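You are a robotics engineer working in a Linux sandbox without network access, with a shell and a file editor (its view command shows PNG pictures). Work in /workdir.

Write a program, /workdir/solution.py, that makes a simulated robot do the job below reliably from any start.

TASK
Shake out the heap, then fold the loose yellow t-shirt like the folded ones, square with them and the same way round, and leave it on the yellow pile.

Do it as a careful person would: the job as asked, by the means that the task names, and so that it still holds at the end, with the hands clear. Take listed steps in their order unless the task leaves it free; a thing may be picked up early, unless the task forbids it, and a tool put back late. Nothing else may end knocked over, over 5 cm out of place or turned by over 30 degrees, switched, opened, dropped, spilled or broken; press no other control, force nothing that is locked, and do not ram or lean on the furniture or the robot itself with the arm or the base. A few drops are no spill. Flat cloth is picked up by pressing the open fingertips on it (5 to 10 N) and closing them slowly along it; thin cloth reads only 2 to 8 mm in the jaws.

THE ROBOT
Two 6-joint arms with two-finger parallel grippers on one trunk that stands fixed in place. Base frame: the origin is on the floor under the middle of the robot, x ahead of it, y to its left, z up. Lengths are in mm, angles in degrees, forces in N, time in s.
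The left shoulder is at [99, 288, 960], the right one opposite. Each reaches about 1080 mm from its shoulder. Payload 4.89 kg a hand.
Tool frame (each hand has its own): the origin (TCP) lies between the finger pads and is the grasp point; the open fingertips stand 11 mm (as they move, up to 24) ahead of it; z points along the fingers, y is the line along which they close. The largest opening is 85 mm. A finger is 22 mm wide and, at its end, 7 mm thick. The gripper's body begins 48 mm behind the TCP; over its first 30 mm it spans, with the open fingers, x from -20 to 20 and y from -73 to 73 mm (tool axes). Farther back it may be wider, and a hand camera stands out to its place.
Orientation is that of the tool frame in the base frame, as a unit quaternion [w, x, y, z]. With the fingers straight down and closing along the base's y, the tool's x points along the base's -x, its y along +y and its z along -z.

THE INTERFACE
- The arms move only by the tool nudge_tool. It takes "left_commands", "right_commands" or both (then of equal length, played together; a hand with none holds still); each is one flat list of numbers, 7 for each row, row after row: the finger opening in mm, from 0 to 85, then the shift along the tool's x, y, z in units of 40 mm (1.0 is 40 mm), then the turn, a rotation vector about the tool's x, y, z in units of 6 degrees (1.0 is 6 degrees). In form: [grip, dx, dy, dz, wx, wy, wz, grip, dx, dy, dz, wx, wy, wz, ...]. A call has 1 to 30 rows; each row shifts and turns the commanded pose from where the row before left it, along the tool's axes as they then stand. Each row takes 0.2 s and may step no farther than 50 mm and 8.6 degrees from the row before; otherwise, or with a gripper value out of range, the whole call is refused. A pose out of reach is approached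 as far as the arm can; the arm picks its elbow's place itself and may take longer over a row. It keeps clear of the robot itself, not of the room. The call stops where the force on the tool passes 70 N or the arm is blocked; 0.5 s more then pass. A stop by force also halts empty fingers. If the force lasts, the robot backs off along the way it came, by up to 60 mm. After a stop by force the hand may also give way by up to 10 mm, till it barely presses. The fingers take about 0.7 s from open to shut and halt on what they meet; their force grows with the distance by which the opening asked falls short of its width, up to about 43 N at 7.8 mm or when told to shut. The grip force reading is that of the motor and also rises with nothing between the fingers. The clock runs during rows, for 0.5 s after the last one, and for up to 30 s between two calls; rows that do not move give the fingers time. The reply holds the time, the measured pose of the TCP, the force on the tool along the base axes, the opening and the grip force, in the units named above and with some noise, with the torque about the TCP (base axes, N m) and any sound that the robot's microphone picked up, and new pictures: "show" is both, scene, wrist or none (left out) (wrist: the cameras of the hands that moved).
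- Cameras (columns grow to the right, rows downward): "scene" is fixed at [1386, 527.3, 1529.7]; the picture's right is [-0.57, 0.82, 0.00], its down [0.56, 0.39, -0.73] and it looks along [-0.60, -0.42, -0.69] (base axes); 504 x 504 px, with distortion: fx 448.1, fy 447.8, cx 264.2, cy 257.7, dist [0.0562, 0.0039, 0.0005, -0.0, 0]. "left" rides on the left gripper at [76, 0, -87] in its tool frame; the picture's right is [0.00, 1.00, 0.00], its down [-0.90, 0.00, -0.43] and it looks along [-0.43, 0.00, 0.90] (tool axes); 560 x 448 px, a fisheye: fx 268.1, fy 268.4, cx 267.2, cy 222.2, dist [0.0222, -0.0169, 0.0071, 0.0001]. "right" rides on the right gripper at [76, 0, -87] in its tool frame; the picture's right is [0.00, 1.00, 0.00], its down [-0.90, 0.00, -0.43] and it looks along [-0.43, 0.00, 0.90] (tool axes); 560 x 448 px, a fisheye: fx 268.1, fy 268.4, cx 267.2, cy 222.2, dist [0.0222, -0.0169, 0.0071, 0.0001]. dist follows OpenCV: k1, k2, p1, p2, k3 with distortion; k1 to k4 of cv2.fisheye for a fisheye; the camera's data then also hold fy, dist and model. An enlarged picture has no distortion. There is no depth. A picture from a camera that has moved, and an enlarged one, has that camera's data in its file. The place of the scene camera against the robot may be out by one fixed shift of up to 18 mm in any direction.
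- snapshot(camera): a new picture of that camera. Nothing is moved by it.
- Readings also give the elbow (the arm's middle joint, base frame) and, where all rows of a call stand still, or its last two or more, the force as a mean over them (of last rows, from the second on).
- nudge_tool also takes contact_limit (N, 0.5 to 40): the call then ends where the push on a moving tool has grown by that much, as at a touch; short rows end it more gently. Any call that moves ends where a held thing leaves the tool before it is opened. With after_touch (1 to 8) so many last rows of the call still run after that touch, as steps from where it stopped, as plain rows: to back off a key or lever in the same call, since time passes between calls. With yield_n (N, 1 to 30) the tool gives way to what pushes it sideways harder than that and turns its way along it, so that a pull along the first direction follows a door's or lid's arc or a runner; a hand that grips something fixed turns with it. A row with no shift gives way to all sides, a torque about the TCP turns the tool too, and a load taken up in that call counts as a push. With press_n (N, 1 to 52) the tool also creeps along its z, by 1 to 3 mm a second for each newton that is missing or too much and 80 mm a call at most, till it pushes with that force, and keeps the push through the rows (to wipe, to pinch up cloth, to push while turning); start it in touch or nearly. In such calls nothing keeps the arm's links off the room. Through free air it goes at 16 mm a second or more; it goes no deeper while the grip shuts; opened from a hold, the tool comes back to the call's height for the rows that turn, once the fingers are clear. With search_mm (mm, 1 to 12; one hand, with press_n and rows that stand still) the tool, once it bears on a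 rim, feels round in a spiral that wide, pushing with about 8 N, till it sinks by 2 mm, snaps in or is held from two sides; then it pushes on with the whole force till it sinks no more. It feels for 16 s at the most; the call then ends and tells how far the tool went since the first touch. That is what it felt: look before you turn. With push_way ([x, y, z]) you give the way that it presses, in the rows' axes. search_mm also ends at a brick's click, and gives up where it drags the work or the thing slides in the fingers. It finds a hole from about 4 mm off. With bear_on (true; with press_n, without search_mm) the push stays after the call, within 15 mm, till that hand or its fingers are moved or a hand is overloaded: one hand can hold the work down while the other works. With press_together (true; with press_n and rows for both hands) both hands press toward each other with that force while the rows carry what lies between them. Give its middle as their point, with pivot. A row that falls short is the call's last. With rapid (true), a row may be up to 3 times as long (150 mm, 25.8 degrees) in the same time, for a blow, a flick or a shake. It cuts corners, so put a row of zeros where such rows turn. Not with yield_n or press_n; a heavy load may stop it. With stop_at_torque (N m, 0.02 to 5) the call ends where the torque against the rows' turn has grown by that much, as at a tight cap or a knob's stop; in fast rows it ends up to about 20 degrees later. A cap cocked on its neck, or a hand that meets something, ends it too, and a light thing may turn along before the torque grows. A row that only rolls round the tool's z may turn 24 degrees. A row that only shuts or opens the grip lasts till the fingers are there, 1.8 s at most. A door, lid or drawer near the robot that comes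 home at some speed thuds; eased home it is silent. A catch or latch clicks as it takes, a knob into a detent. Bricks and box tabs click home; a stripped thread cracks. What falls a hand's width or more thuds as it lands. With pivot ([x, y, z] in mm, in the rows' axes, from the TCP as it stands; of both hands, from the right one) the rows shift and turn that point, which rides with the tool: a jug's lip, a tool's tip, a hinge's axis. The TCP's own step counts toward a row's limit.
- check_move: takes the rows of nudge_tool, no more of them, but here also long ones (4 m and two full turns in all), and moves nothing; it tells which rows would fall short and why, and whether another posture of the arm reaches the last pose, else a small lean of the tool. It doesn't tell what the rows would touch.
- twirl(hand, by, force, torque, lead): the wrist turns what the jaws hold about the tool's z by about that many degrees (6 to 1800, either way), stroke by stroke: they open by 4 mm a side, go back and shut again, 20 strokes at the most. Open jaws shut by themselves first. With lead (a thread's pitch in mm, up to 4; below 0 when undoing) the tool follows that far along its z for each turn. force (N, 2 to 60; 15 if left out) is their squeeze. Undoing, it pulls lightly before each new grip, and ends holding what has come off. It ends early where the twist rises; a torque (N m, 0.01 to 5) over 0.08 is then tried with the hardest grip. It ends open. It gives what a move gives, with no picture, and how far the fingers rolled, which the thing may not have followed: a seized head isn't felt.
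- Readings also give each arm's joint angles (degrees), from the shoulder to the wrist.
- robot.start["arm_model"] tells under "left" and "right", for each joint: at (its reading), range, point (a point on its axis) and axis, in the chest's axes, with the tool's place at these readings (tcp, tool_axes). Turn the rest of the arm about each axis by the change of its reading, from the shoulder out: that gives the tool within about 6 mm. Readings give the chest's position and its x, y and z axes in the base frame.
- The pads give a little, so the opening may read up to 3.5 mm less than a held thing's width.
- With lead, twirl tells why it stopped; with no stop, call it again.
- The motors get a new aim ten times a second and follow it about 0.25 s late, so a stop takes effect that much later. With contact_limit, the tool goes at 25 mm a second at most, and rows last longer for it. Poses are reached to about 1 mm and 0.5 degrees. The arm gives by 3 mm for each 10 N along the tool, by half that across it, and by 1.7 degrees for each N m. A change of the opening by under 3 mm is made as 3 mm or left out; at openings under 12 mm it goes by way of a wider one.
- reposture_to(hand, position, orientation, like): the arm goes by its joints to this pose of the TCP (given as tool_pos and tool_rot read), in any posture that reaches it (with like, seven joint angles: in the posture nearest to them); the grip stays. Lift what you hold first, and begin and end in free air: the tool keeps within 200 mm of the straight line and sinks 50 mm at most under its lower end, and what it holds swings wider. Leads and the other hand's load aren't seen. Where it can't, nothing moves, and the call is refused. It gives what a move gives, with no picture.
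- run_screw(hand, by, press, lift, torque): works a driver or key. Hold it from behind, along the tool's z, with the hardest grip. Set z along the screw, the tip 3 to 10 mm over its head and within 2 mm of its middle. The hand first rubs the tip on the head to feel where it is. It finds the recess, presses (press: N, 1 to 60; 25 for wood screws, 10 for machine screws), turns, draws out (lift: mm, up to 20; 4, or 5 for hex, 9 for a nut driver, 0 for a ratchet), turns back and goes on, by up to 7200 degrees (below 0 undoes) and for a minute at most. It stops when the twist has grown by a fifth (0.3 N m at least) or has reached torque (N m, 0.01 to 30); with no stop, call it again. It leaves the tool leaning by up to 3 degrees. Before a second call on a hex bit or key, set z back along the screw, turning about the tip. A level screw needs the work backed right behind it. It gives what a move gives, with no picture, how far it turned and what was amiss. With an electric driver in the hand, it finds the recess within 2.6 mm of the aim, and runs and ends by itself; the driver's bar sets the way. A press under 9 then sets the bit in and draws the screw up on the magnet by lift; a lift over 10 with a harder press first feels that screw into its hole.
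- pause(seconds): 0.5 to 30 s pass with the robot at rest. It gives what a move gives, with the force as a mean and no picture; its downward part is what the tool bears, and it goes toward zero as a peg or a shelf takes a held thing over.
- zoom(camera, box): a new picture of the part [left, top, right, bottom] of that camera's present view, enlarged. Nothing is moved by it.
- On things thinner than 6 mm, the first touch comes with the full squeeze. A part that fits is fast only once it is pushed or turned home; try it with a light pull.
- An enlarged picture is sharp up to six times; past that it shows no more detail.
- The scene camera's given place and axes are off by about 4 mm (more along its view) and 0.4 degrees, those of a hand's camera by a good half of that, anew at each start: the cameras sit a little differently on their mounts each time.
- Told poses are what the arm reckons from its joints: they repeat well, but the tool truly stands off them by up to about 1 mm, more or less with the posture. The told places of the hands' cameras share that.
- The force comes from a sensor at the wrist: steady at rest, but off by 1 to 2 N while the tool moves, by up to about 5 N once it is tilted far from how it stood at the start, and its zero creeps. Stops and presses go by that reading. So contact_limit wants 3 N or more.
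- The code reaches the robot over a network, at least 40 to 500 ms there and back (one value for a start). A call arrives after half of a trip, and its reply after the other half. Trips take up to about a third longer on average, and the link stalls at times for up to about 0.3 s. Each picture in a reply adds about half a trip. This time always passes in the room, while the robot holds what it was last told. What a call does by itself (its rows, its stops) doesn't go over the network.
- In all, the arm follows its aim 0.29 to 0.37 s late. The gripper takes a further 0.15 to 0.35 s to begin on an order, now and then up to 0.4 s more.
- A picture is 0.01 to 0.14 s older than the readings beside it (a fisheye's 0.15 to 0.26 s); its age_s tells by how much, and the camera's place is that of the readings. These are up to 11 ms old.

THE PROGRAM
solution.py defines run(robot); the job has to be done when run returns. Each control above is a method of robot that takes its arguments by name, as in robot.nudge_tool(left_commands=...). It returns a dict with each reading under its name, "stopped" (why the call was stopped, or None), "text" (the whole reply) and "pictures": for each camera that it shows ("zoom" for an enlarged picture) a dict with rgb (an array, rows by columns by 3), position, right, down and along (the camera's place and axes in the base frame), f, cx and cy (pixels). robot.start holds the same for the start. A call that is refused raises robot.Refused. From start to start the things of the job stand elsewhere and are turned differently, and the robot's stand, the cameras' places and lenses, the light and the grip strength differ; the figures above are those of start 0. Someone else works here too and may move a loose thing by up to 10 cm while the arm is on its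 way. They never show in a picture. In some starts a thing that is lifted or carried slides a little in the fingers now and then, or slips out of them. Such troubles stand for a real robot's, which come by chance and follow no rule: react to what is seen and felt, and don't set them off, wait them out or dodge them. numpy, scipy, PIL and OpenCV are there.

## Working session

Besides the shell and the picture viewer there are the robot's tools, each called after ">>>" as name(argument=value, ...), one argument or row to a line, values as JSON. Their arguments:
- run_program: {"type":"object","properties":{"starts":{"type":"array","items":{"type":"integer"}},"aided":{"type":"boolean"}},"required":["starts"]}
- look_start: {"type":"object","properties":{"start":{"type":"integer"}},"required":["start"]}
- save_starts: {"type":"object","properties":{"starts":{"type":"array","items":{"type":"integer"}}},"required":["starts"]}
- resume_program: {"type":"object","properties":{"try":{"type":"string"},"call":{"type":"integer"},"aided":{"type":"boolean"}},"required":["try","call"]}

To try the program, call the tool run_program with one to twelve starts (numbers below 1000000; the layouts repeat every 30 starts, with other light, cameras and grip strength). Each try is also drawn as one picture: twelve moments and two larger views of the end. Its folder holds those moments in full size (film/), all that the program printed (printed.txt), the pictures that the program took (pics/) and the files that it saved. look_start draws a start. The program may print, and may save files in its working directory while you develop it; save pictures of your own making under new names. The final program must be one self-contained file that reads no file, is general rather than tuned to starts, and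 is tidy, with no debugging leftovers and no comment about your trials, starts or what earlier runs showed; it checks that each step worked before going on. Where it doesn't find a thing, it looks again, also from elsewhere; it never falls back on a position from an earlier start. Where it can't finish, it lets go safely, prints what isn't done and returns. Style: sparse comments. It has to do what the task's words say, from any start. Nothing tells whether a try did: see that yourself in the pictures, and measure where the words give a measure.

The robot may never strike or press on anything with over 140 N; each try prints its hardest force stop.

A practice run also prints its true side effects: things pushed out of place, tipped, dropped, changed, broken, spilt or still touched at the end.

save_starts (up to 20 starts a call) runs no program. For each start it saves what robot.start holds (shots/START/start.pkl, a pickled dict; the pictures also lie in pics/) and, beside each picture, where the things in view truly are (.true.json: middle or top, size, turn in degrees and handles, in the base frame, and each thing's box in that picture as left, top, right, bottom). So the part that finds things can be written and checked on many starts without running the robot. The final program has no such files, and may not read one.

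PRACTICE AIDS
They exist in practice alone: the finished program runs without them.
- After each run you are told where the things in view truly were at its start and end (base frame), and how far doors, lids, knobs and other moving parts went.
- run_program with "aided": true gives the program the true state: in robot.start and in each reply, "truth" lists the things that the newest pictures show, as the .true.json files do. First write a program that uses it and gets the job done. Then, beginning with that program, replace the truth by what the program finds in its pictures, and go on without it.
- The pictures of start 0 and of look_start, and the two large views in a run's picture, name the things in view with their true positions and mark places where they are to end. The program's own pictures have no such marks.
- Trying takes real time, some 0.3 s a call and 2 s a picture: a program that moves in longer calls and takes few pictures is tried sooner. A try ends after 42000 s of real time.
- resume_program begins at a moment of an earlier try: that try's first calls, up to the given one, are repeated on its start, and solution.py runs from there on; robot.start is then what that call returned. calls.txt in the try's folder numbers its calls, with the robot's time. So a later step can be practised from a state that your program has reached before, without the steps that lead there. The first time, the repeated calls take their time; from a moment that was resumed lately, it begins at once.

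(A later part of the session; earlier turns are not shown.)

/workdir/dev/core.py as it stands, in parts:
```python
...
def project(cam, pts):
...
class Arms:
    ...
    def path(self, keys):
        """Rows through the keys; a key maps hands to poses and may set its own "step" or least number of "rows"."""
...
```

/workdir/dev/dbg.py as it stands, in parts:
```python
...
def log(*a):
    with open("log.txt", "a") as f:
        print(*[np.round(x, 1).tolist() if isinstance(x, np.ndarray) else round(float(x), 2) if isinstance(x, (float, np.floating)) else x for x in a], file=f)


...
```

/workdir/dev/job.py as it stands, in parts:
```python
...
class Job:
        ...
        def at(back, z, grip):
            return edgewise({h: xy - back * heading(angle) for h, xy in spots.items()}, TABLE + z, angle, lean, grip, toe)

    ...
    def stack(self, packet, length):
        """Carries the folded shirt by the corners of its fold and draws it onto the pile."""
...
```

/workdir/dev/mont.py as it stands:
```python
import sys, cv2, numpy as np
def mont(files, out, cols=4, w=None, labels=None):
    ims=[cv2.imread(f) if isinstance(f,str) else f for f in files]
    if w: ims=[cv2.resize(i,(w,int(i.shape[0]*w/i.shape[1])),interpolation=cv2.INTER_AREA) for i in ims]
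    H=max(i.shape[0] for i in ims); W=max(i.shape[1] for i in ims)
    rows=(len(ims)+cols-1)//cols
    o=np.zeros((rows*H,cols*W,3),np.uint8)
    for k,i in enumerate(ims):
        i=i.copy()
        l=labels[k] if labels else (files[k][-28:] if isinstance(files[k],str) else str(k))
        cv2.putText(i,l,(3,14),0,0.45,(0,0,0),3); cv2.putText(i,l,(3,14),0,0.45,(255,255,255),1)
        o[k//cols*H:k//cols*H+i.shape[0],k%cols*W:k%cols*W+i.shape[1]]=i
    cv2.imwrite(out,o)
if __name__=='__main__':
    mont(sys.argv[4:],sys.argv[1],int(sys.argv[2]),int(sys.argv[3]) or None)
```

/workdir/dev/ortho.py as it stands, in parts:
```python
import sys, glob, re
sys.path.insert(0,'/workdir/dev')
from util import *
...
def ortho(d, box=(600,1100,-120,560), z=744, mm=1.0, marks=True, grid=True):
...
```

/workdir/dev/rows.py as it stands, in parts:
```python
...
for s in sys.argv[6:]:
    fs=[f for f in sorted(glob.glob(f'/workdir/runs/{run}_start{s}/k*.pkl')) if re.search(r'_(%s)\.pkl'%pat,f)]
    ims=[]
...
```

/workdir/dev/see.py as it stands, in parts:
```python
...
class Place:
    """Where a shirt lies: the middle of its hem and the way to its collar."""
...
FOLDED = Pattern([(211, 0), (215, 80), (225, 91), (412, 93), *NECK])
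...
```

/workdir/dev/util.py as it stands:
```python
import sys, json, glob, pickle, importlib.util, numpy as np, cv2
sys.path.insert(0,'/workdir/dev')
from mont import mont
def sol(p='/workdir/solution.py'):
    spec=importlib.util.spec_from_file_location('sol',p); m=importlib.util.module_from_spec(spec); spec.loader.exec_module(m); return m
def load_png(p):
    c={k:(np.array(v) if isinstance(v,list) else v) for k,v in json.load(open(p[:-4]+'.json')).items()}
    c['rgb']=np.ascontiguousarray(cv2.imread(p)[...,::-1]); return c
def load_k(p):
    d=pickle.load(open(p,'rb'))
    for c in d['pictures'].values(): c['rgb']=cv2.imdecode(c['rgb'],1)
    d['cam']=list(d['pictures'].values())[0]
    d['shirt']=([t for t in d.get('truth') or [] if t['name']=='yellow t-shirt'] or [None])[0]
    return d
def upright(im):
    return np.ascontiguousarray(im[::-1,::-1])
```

View /tmp/a.png

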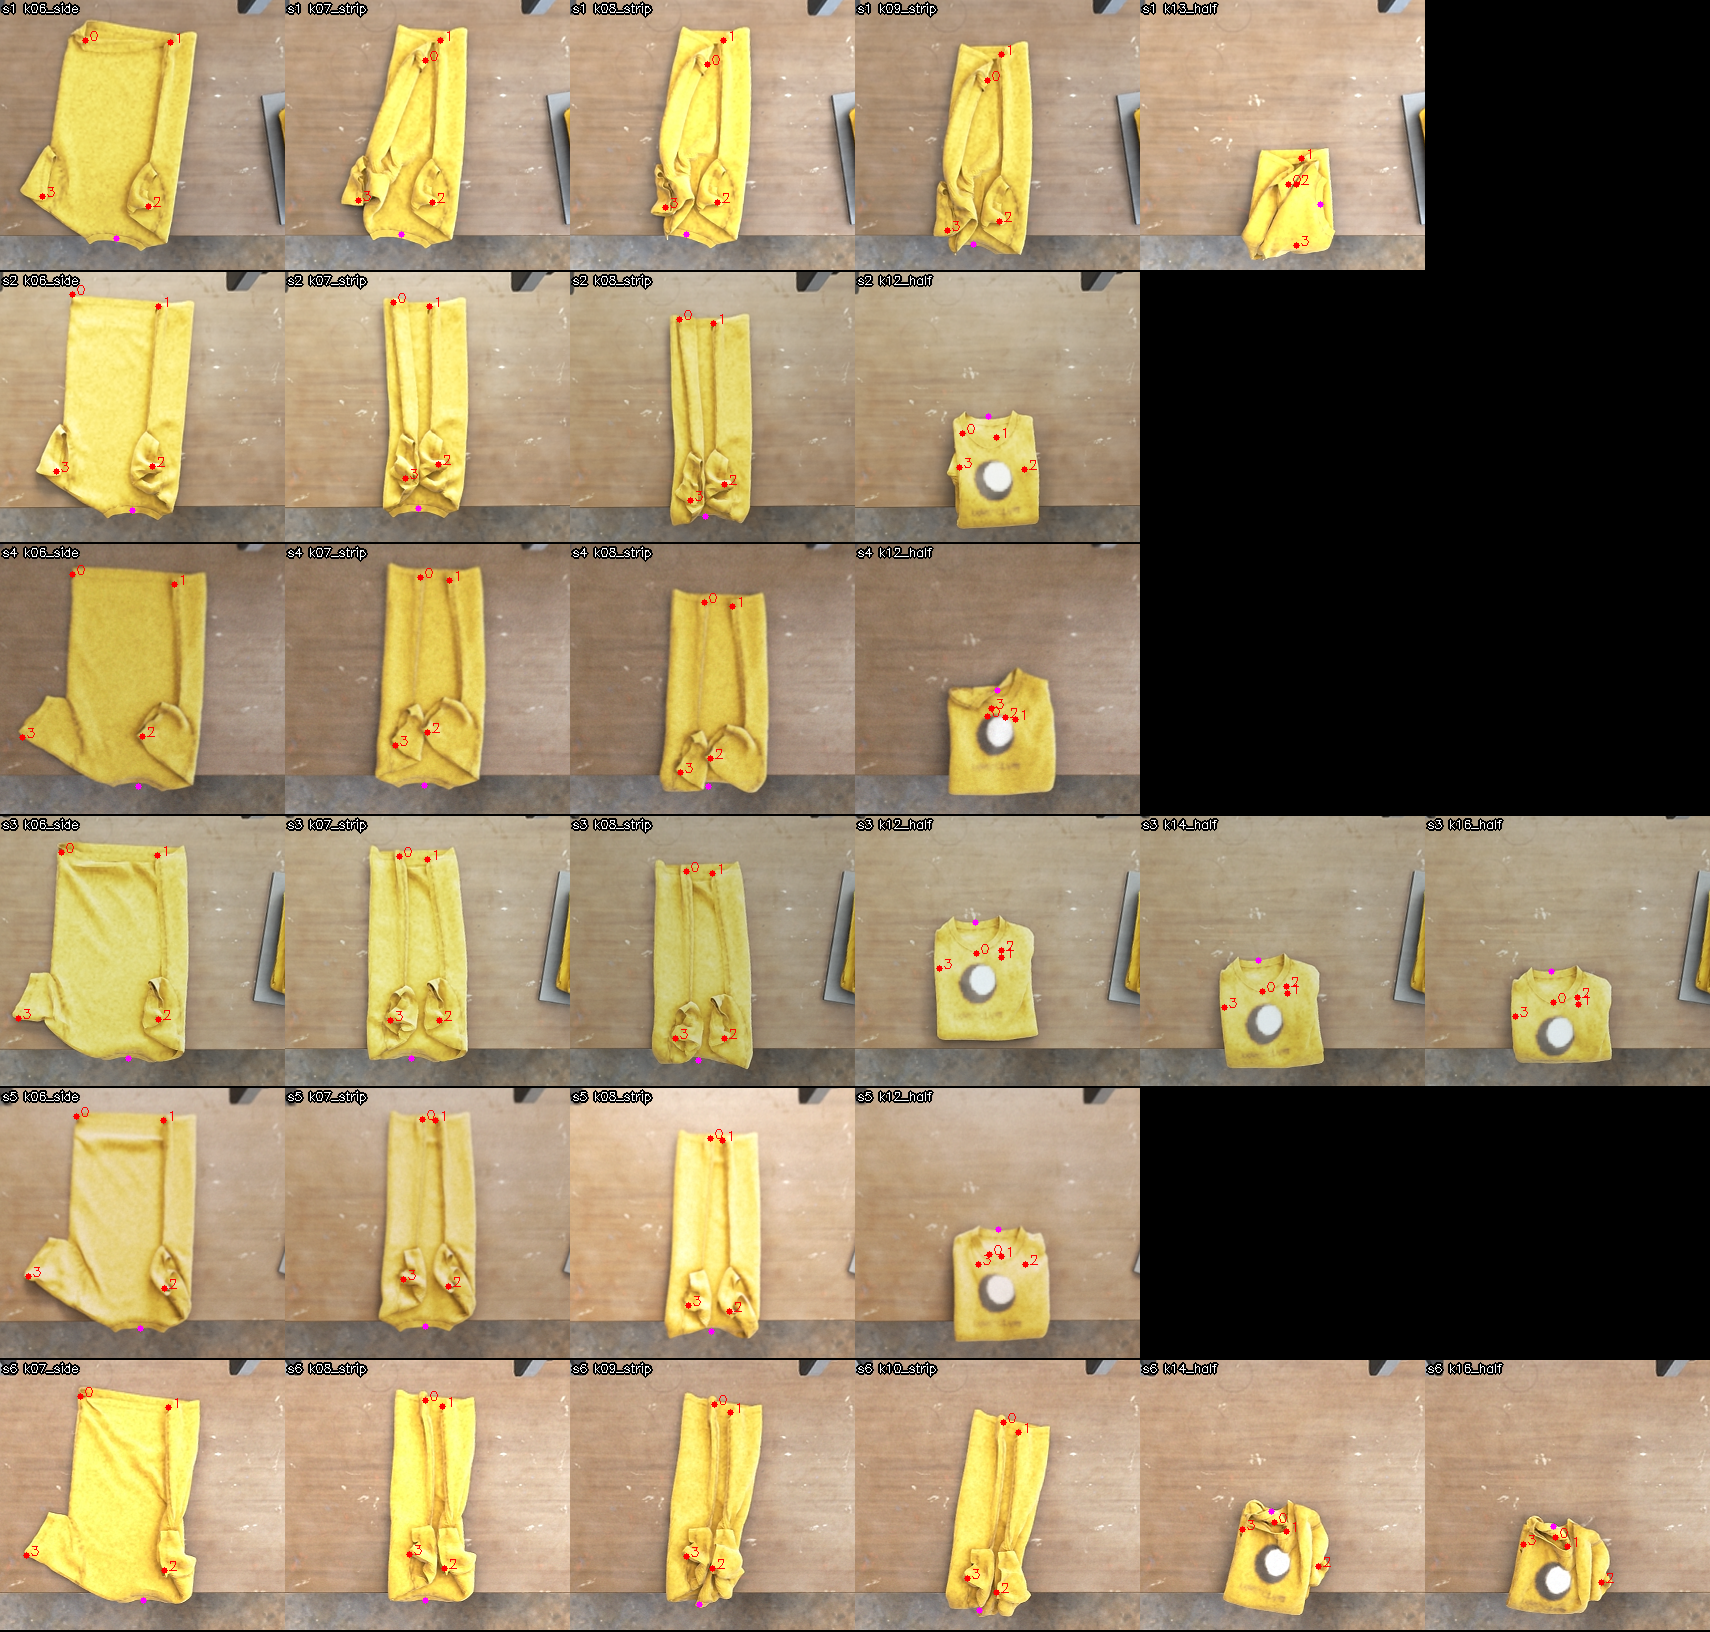

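View /tmp/b.png

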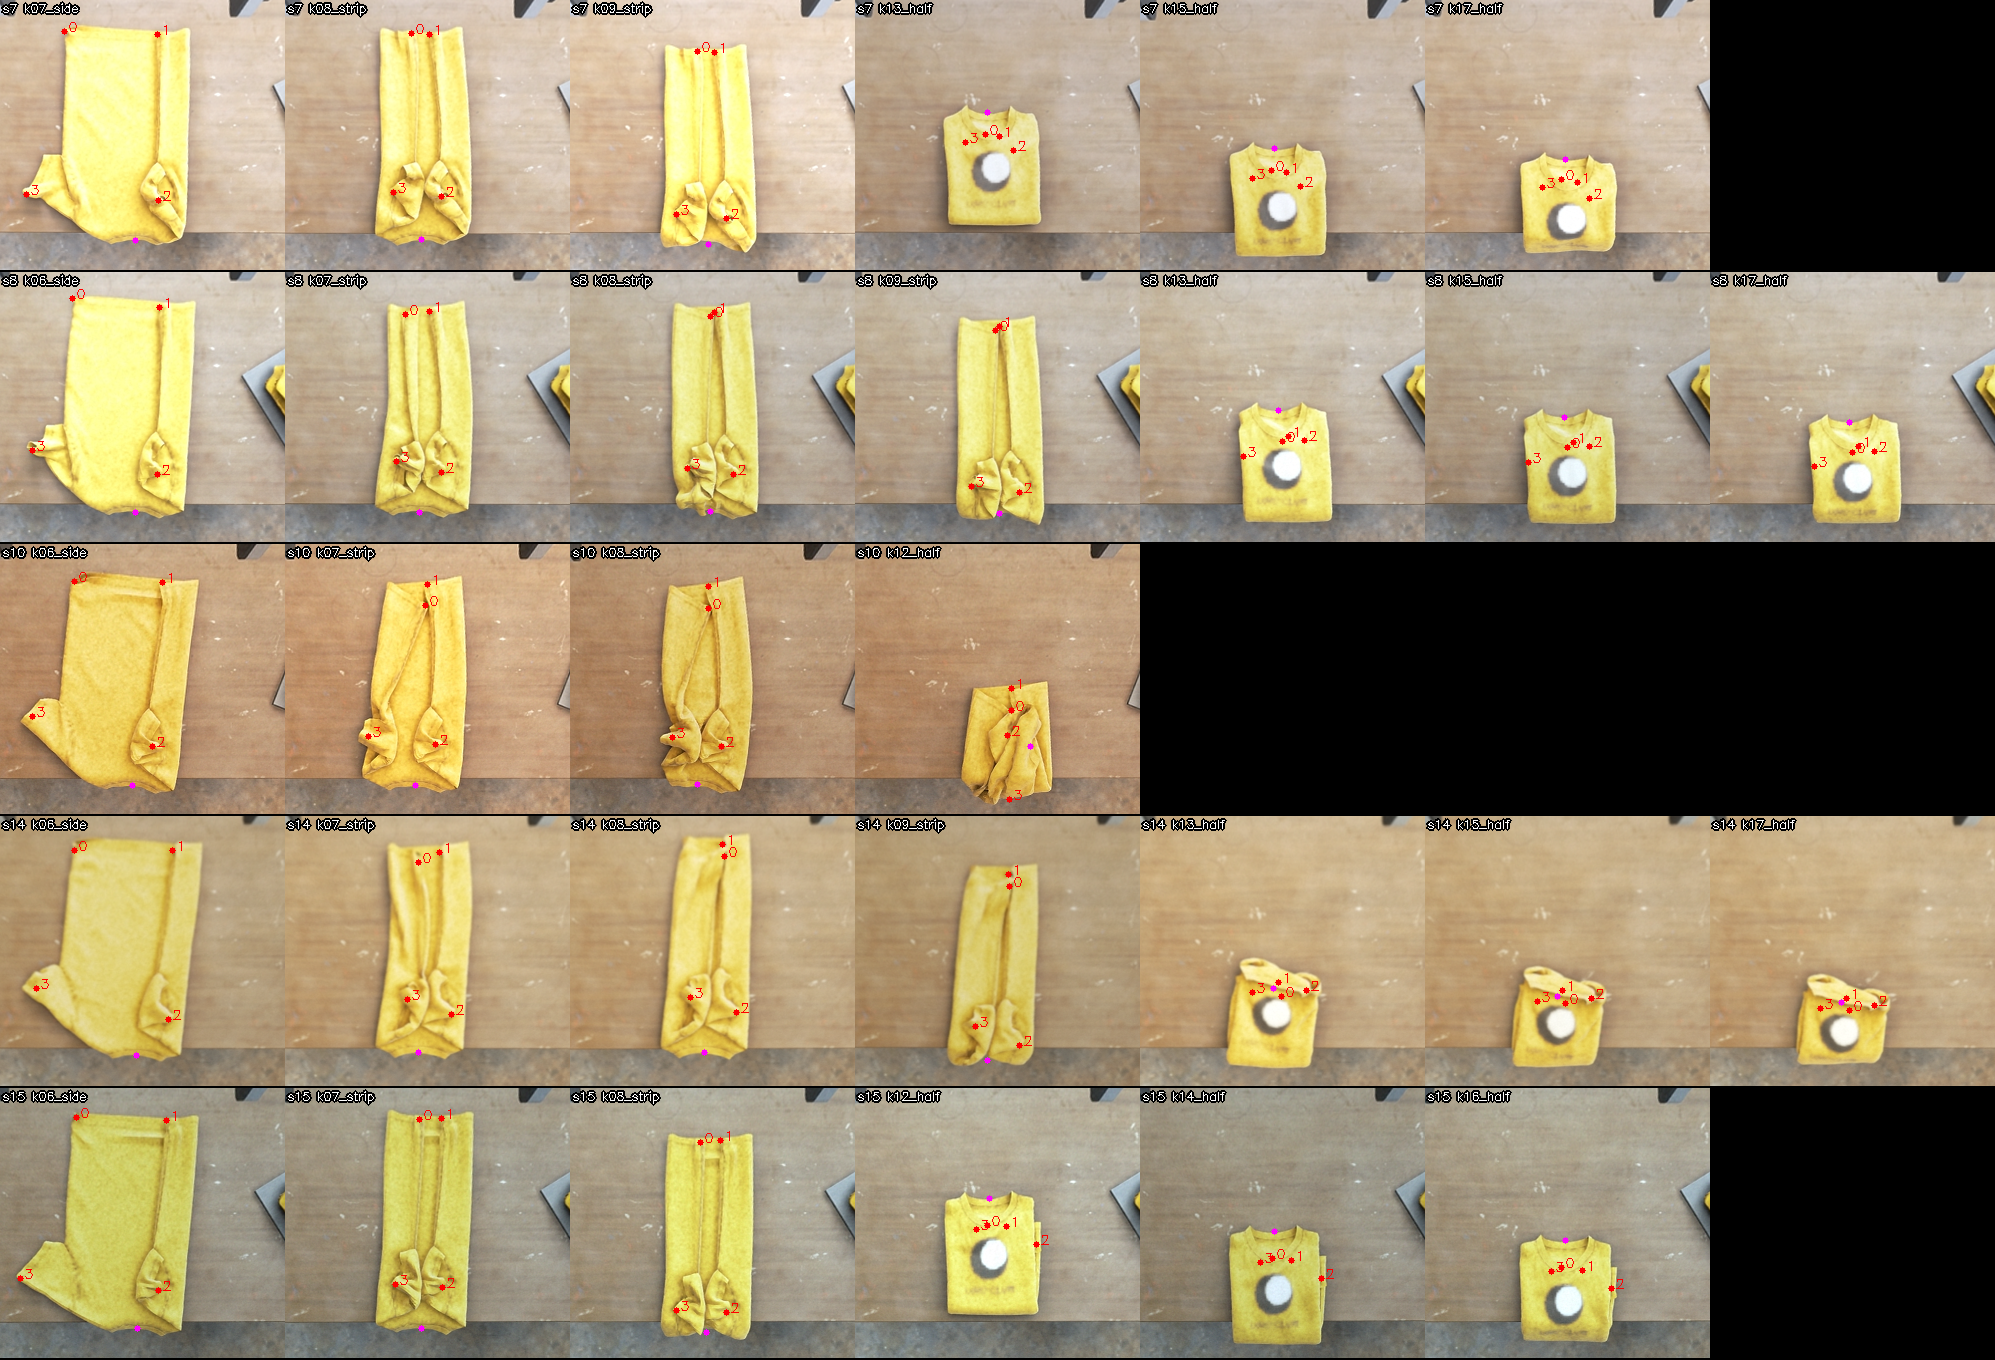

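```bash
cd /workdir; cat > dev/endv.py <<'E'
# endv.py OUT RUN starts: scene zooms and the last view of the pile
import sys, glob, re, json
sys.path.insert(0,'/workdir/dev')
from util import *
from ortho import ortho, S
out,run=sys.argv[1:3]; pat=sys.argv[3]
rows=[]
for s in sys.argv[4:]:
    fs=sorted(glob.glob(f'/workdir/runs/{run}_start{s}/k*.pkl'))
    ims=[]
    for f in fs:
        if not re.search(r'_(%s)\.pkl'%pat,f): continue
        d=load_k(f)
        if 'scene' in f: im=cv2.resize(d['cam']['rgb'][...,::-1],(330,330),interpolation=cv2.INTER_AREA)
        else:
            c=[t for t in d['truth'] if t['name'].startswith('shirt board')] if d['truth'] else []
            x,y=d['at']['right'][:2]-(26,0)
            im,P=ortho(d,(int(x)-165,int(x)+165,int(y)-165,int(y)+165),z=795,mm=1,grid=False,marks=False)
        im=np.ascontiguousarray(im)
        t='s%s %s'%(s,f.split('/')[-1][:-4])
        cv2.putText(im,t,(2,12),0,0.4,(0,0,0),3);cv2.putText(im,t,(2,12),0,0.4,(255,255,255),1)
        ims.append(im)
    if ims: rows.append(np.hstack(ims))
W=max(r.shape[1] for r in rows)
cv2.imwrite(out,np.vstack([np.pad(r,((0,2),(0,W-r.shape[1]),(0,0))) for r in rows]))
E
python dev/endv.py /tmp/a.png 017 'clamp_scene|carry_scene|laid_scene|end|end_scene' 2 4 5 8
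```

```text
(no output)
```

View /tmp/a.png

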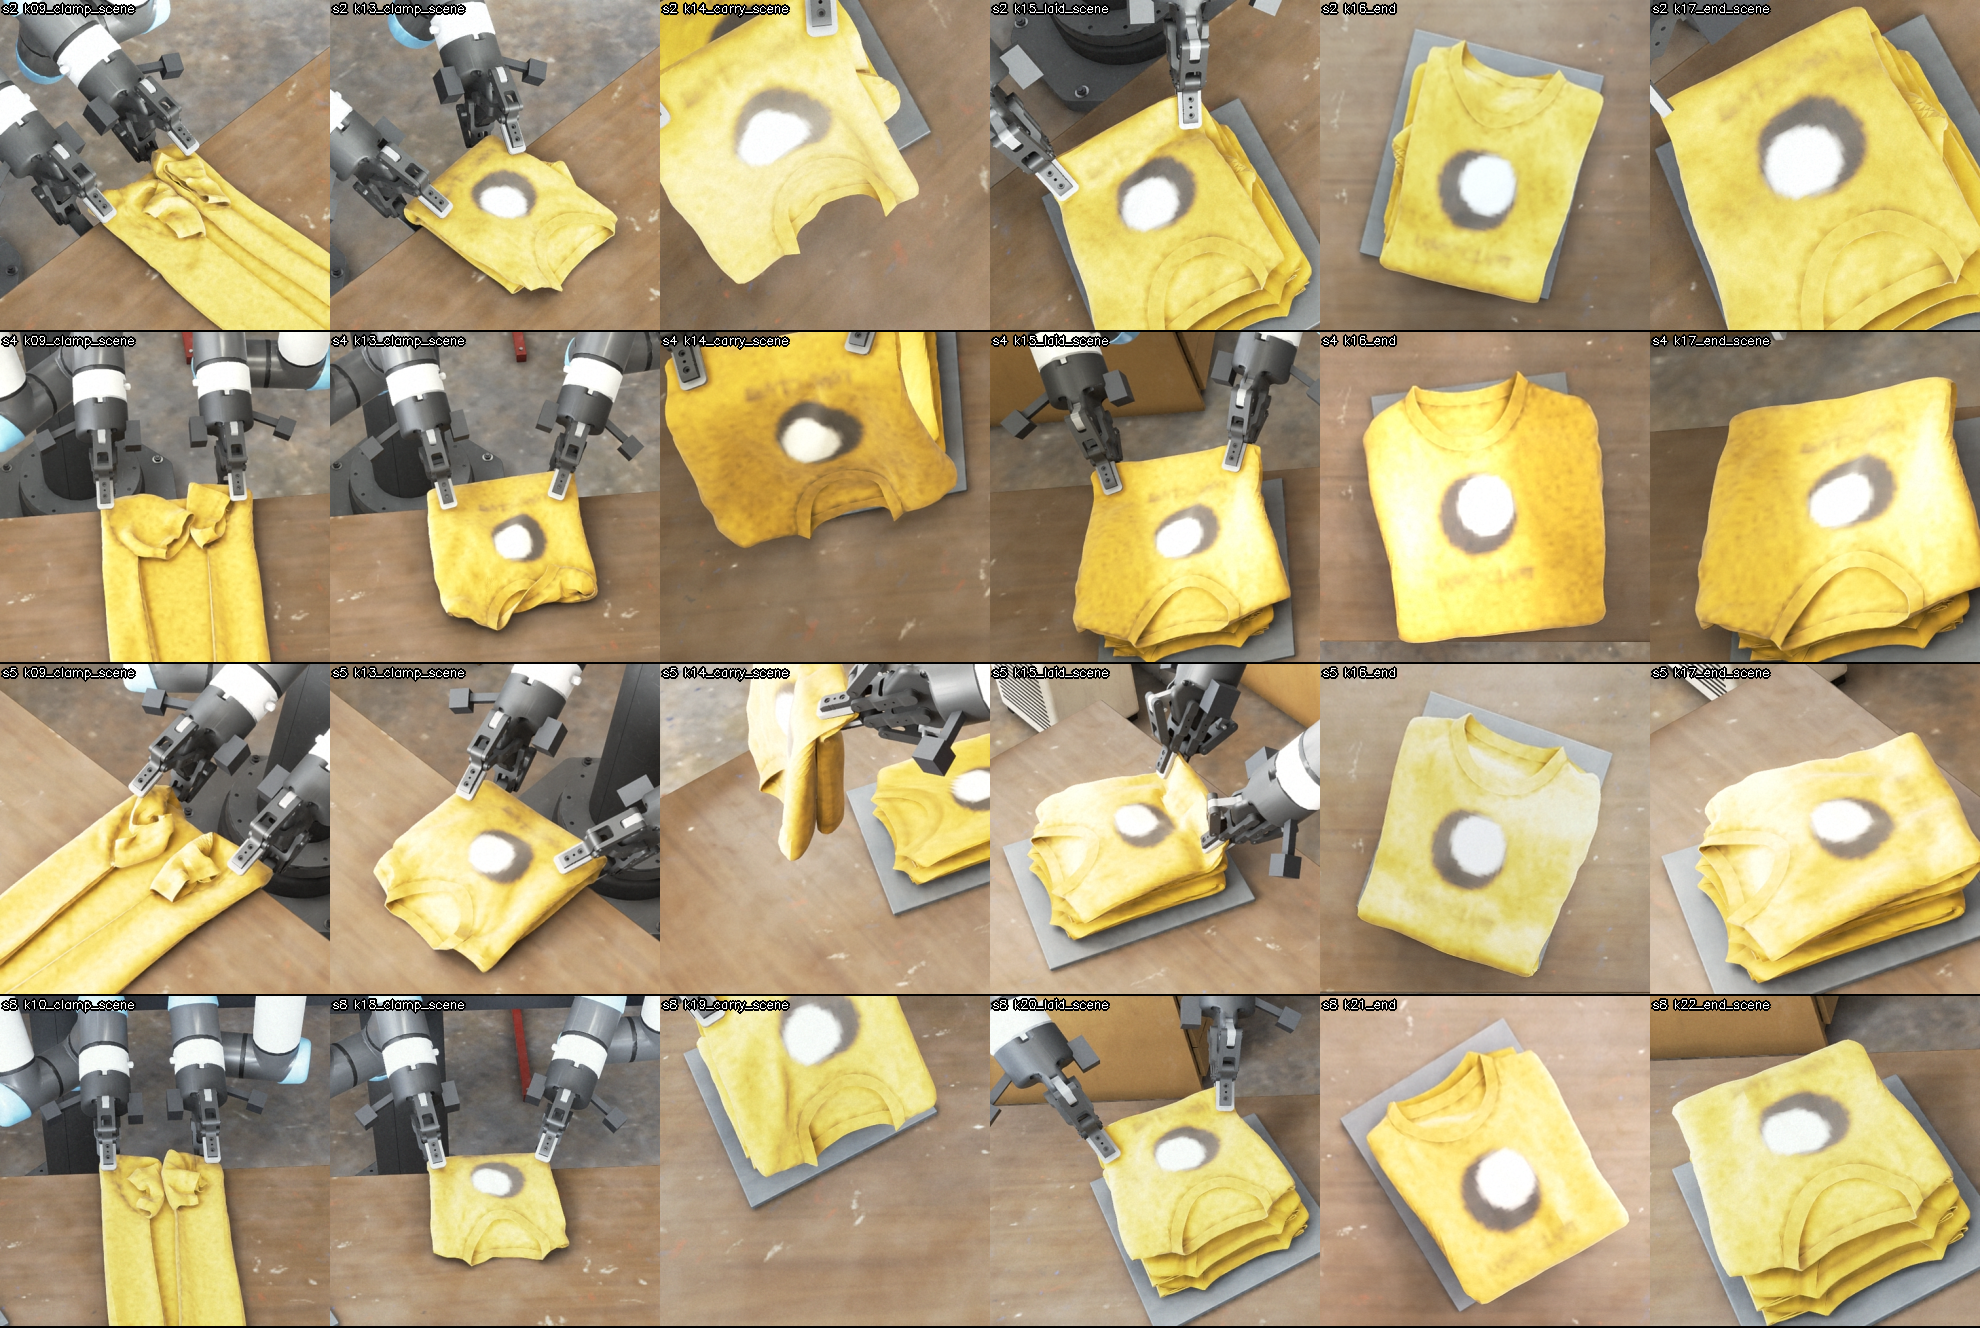

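```bash
cd /workdir; python dev/endv.py /tmp/a.png 017 'clamp_scene|half_scene|laid_scene|end|end_scene' 6 14 1 10;  python dev/endv.py /tmp/b.png 017 'clamp_scene|half_scene' 2 3 4 5 7 8 15 14; cat > dev/endm.py <<'E'
# endm.py OUT RUN starts: the last view of the pile in the frame of the top folded shirt, with its outline
import sys, glob, re, json
sys.path.insert(0,'/workdir/dev')
from util import *
S=sol()
out,run=sys.argv[1:3]
ims=[]
for s in sys.argv[3:]:
    fs=sorted(glob.glob(f'/workdir/runs/{run}_start{s}/k*.pkl'))
    L=[l for l in open(f'/workdir/runs/{run}_start{s}/log.txt') if l.startswith('pile [')][0]
    x,y,a=[float(v) for v in re.findall(r'-?[\d.]+',L)[:3]]
    P=S.Place((x,y),a)
    for f,z in ((fs[0],776),([f for f in fs if f.endswith('_end.pkl')][-1],796)):
        d=load_k(f)
        g=np.stack(np.meshgrid(np.arange(160,-160,-0.8),np.arange(140,-140,-0.8),indexing='ij'),-1)
        px=S.project(d['cam'],np.dstack([P.at(g),np.full(g.shape[:2],z)])).astype(np.float32)
        im=cv2.remap(d['cam']['rgb'],px[...,0],px[...,1],cv2.INTER_CUBIC)[...,::-1].copy()
        Q=lambda v:(int(round((140-v[1])/0.8)),int(round((160-v[0])/0.8)))
        cv2.polylines(im,[np.array([Q(p-(325,0)) for p in S.FOLDED.ring])],True,(255,0,0),1)
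        cv2.rectangle(im,Q((114.5+25,94.5+25)),Q((-114.5-25,-94.5-25)),(0,0,255),1)
        cv2.putText(im,'s%s'%s,(2,12),0,0.5,(255,255,255),1)
        ims.append(im)
mont(ims,out,4,None,['']*len(ims))
E
python dev/endm.py /tmp/c.png 017 2 4 5 8 6 14
```

```text
(no output)
```

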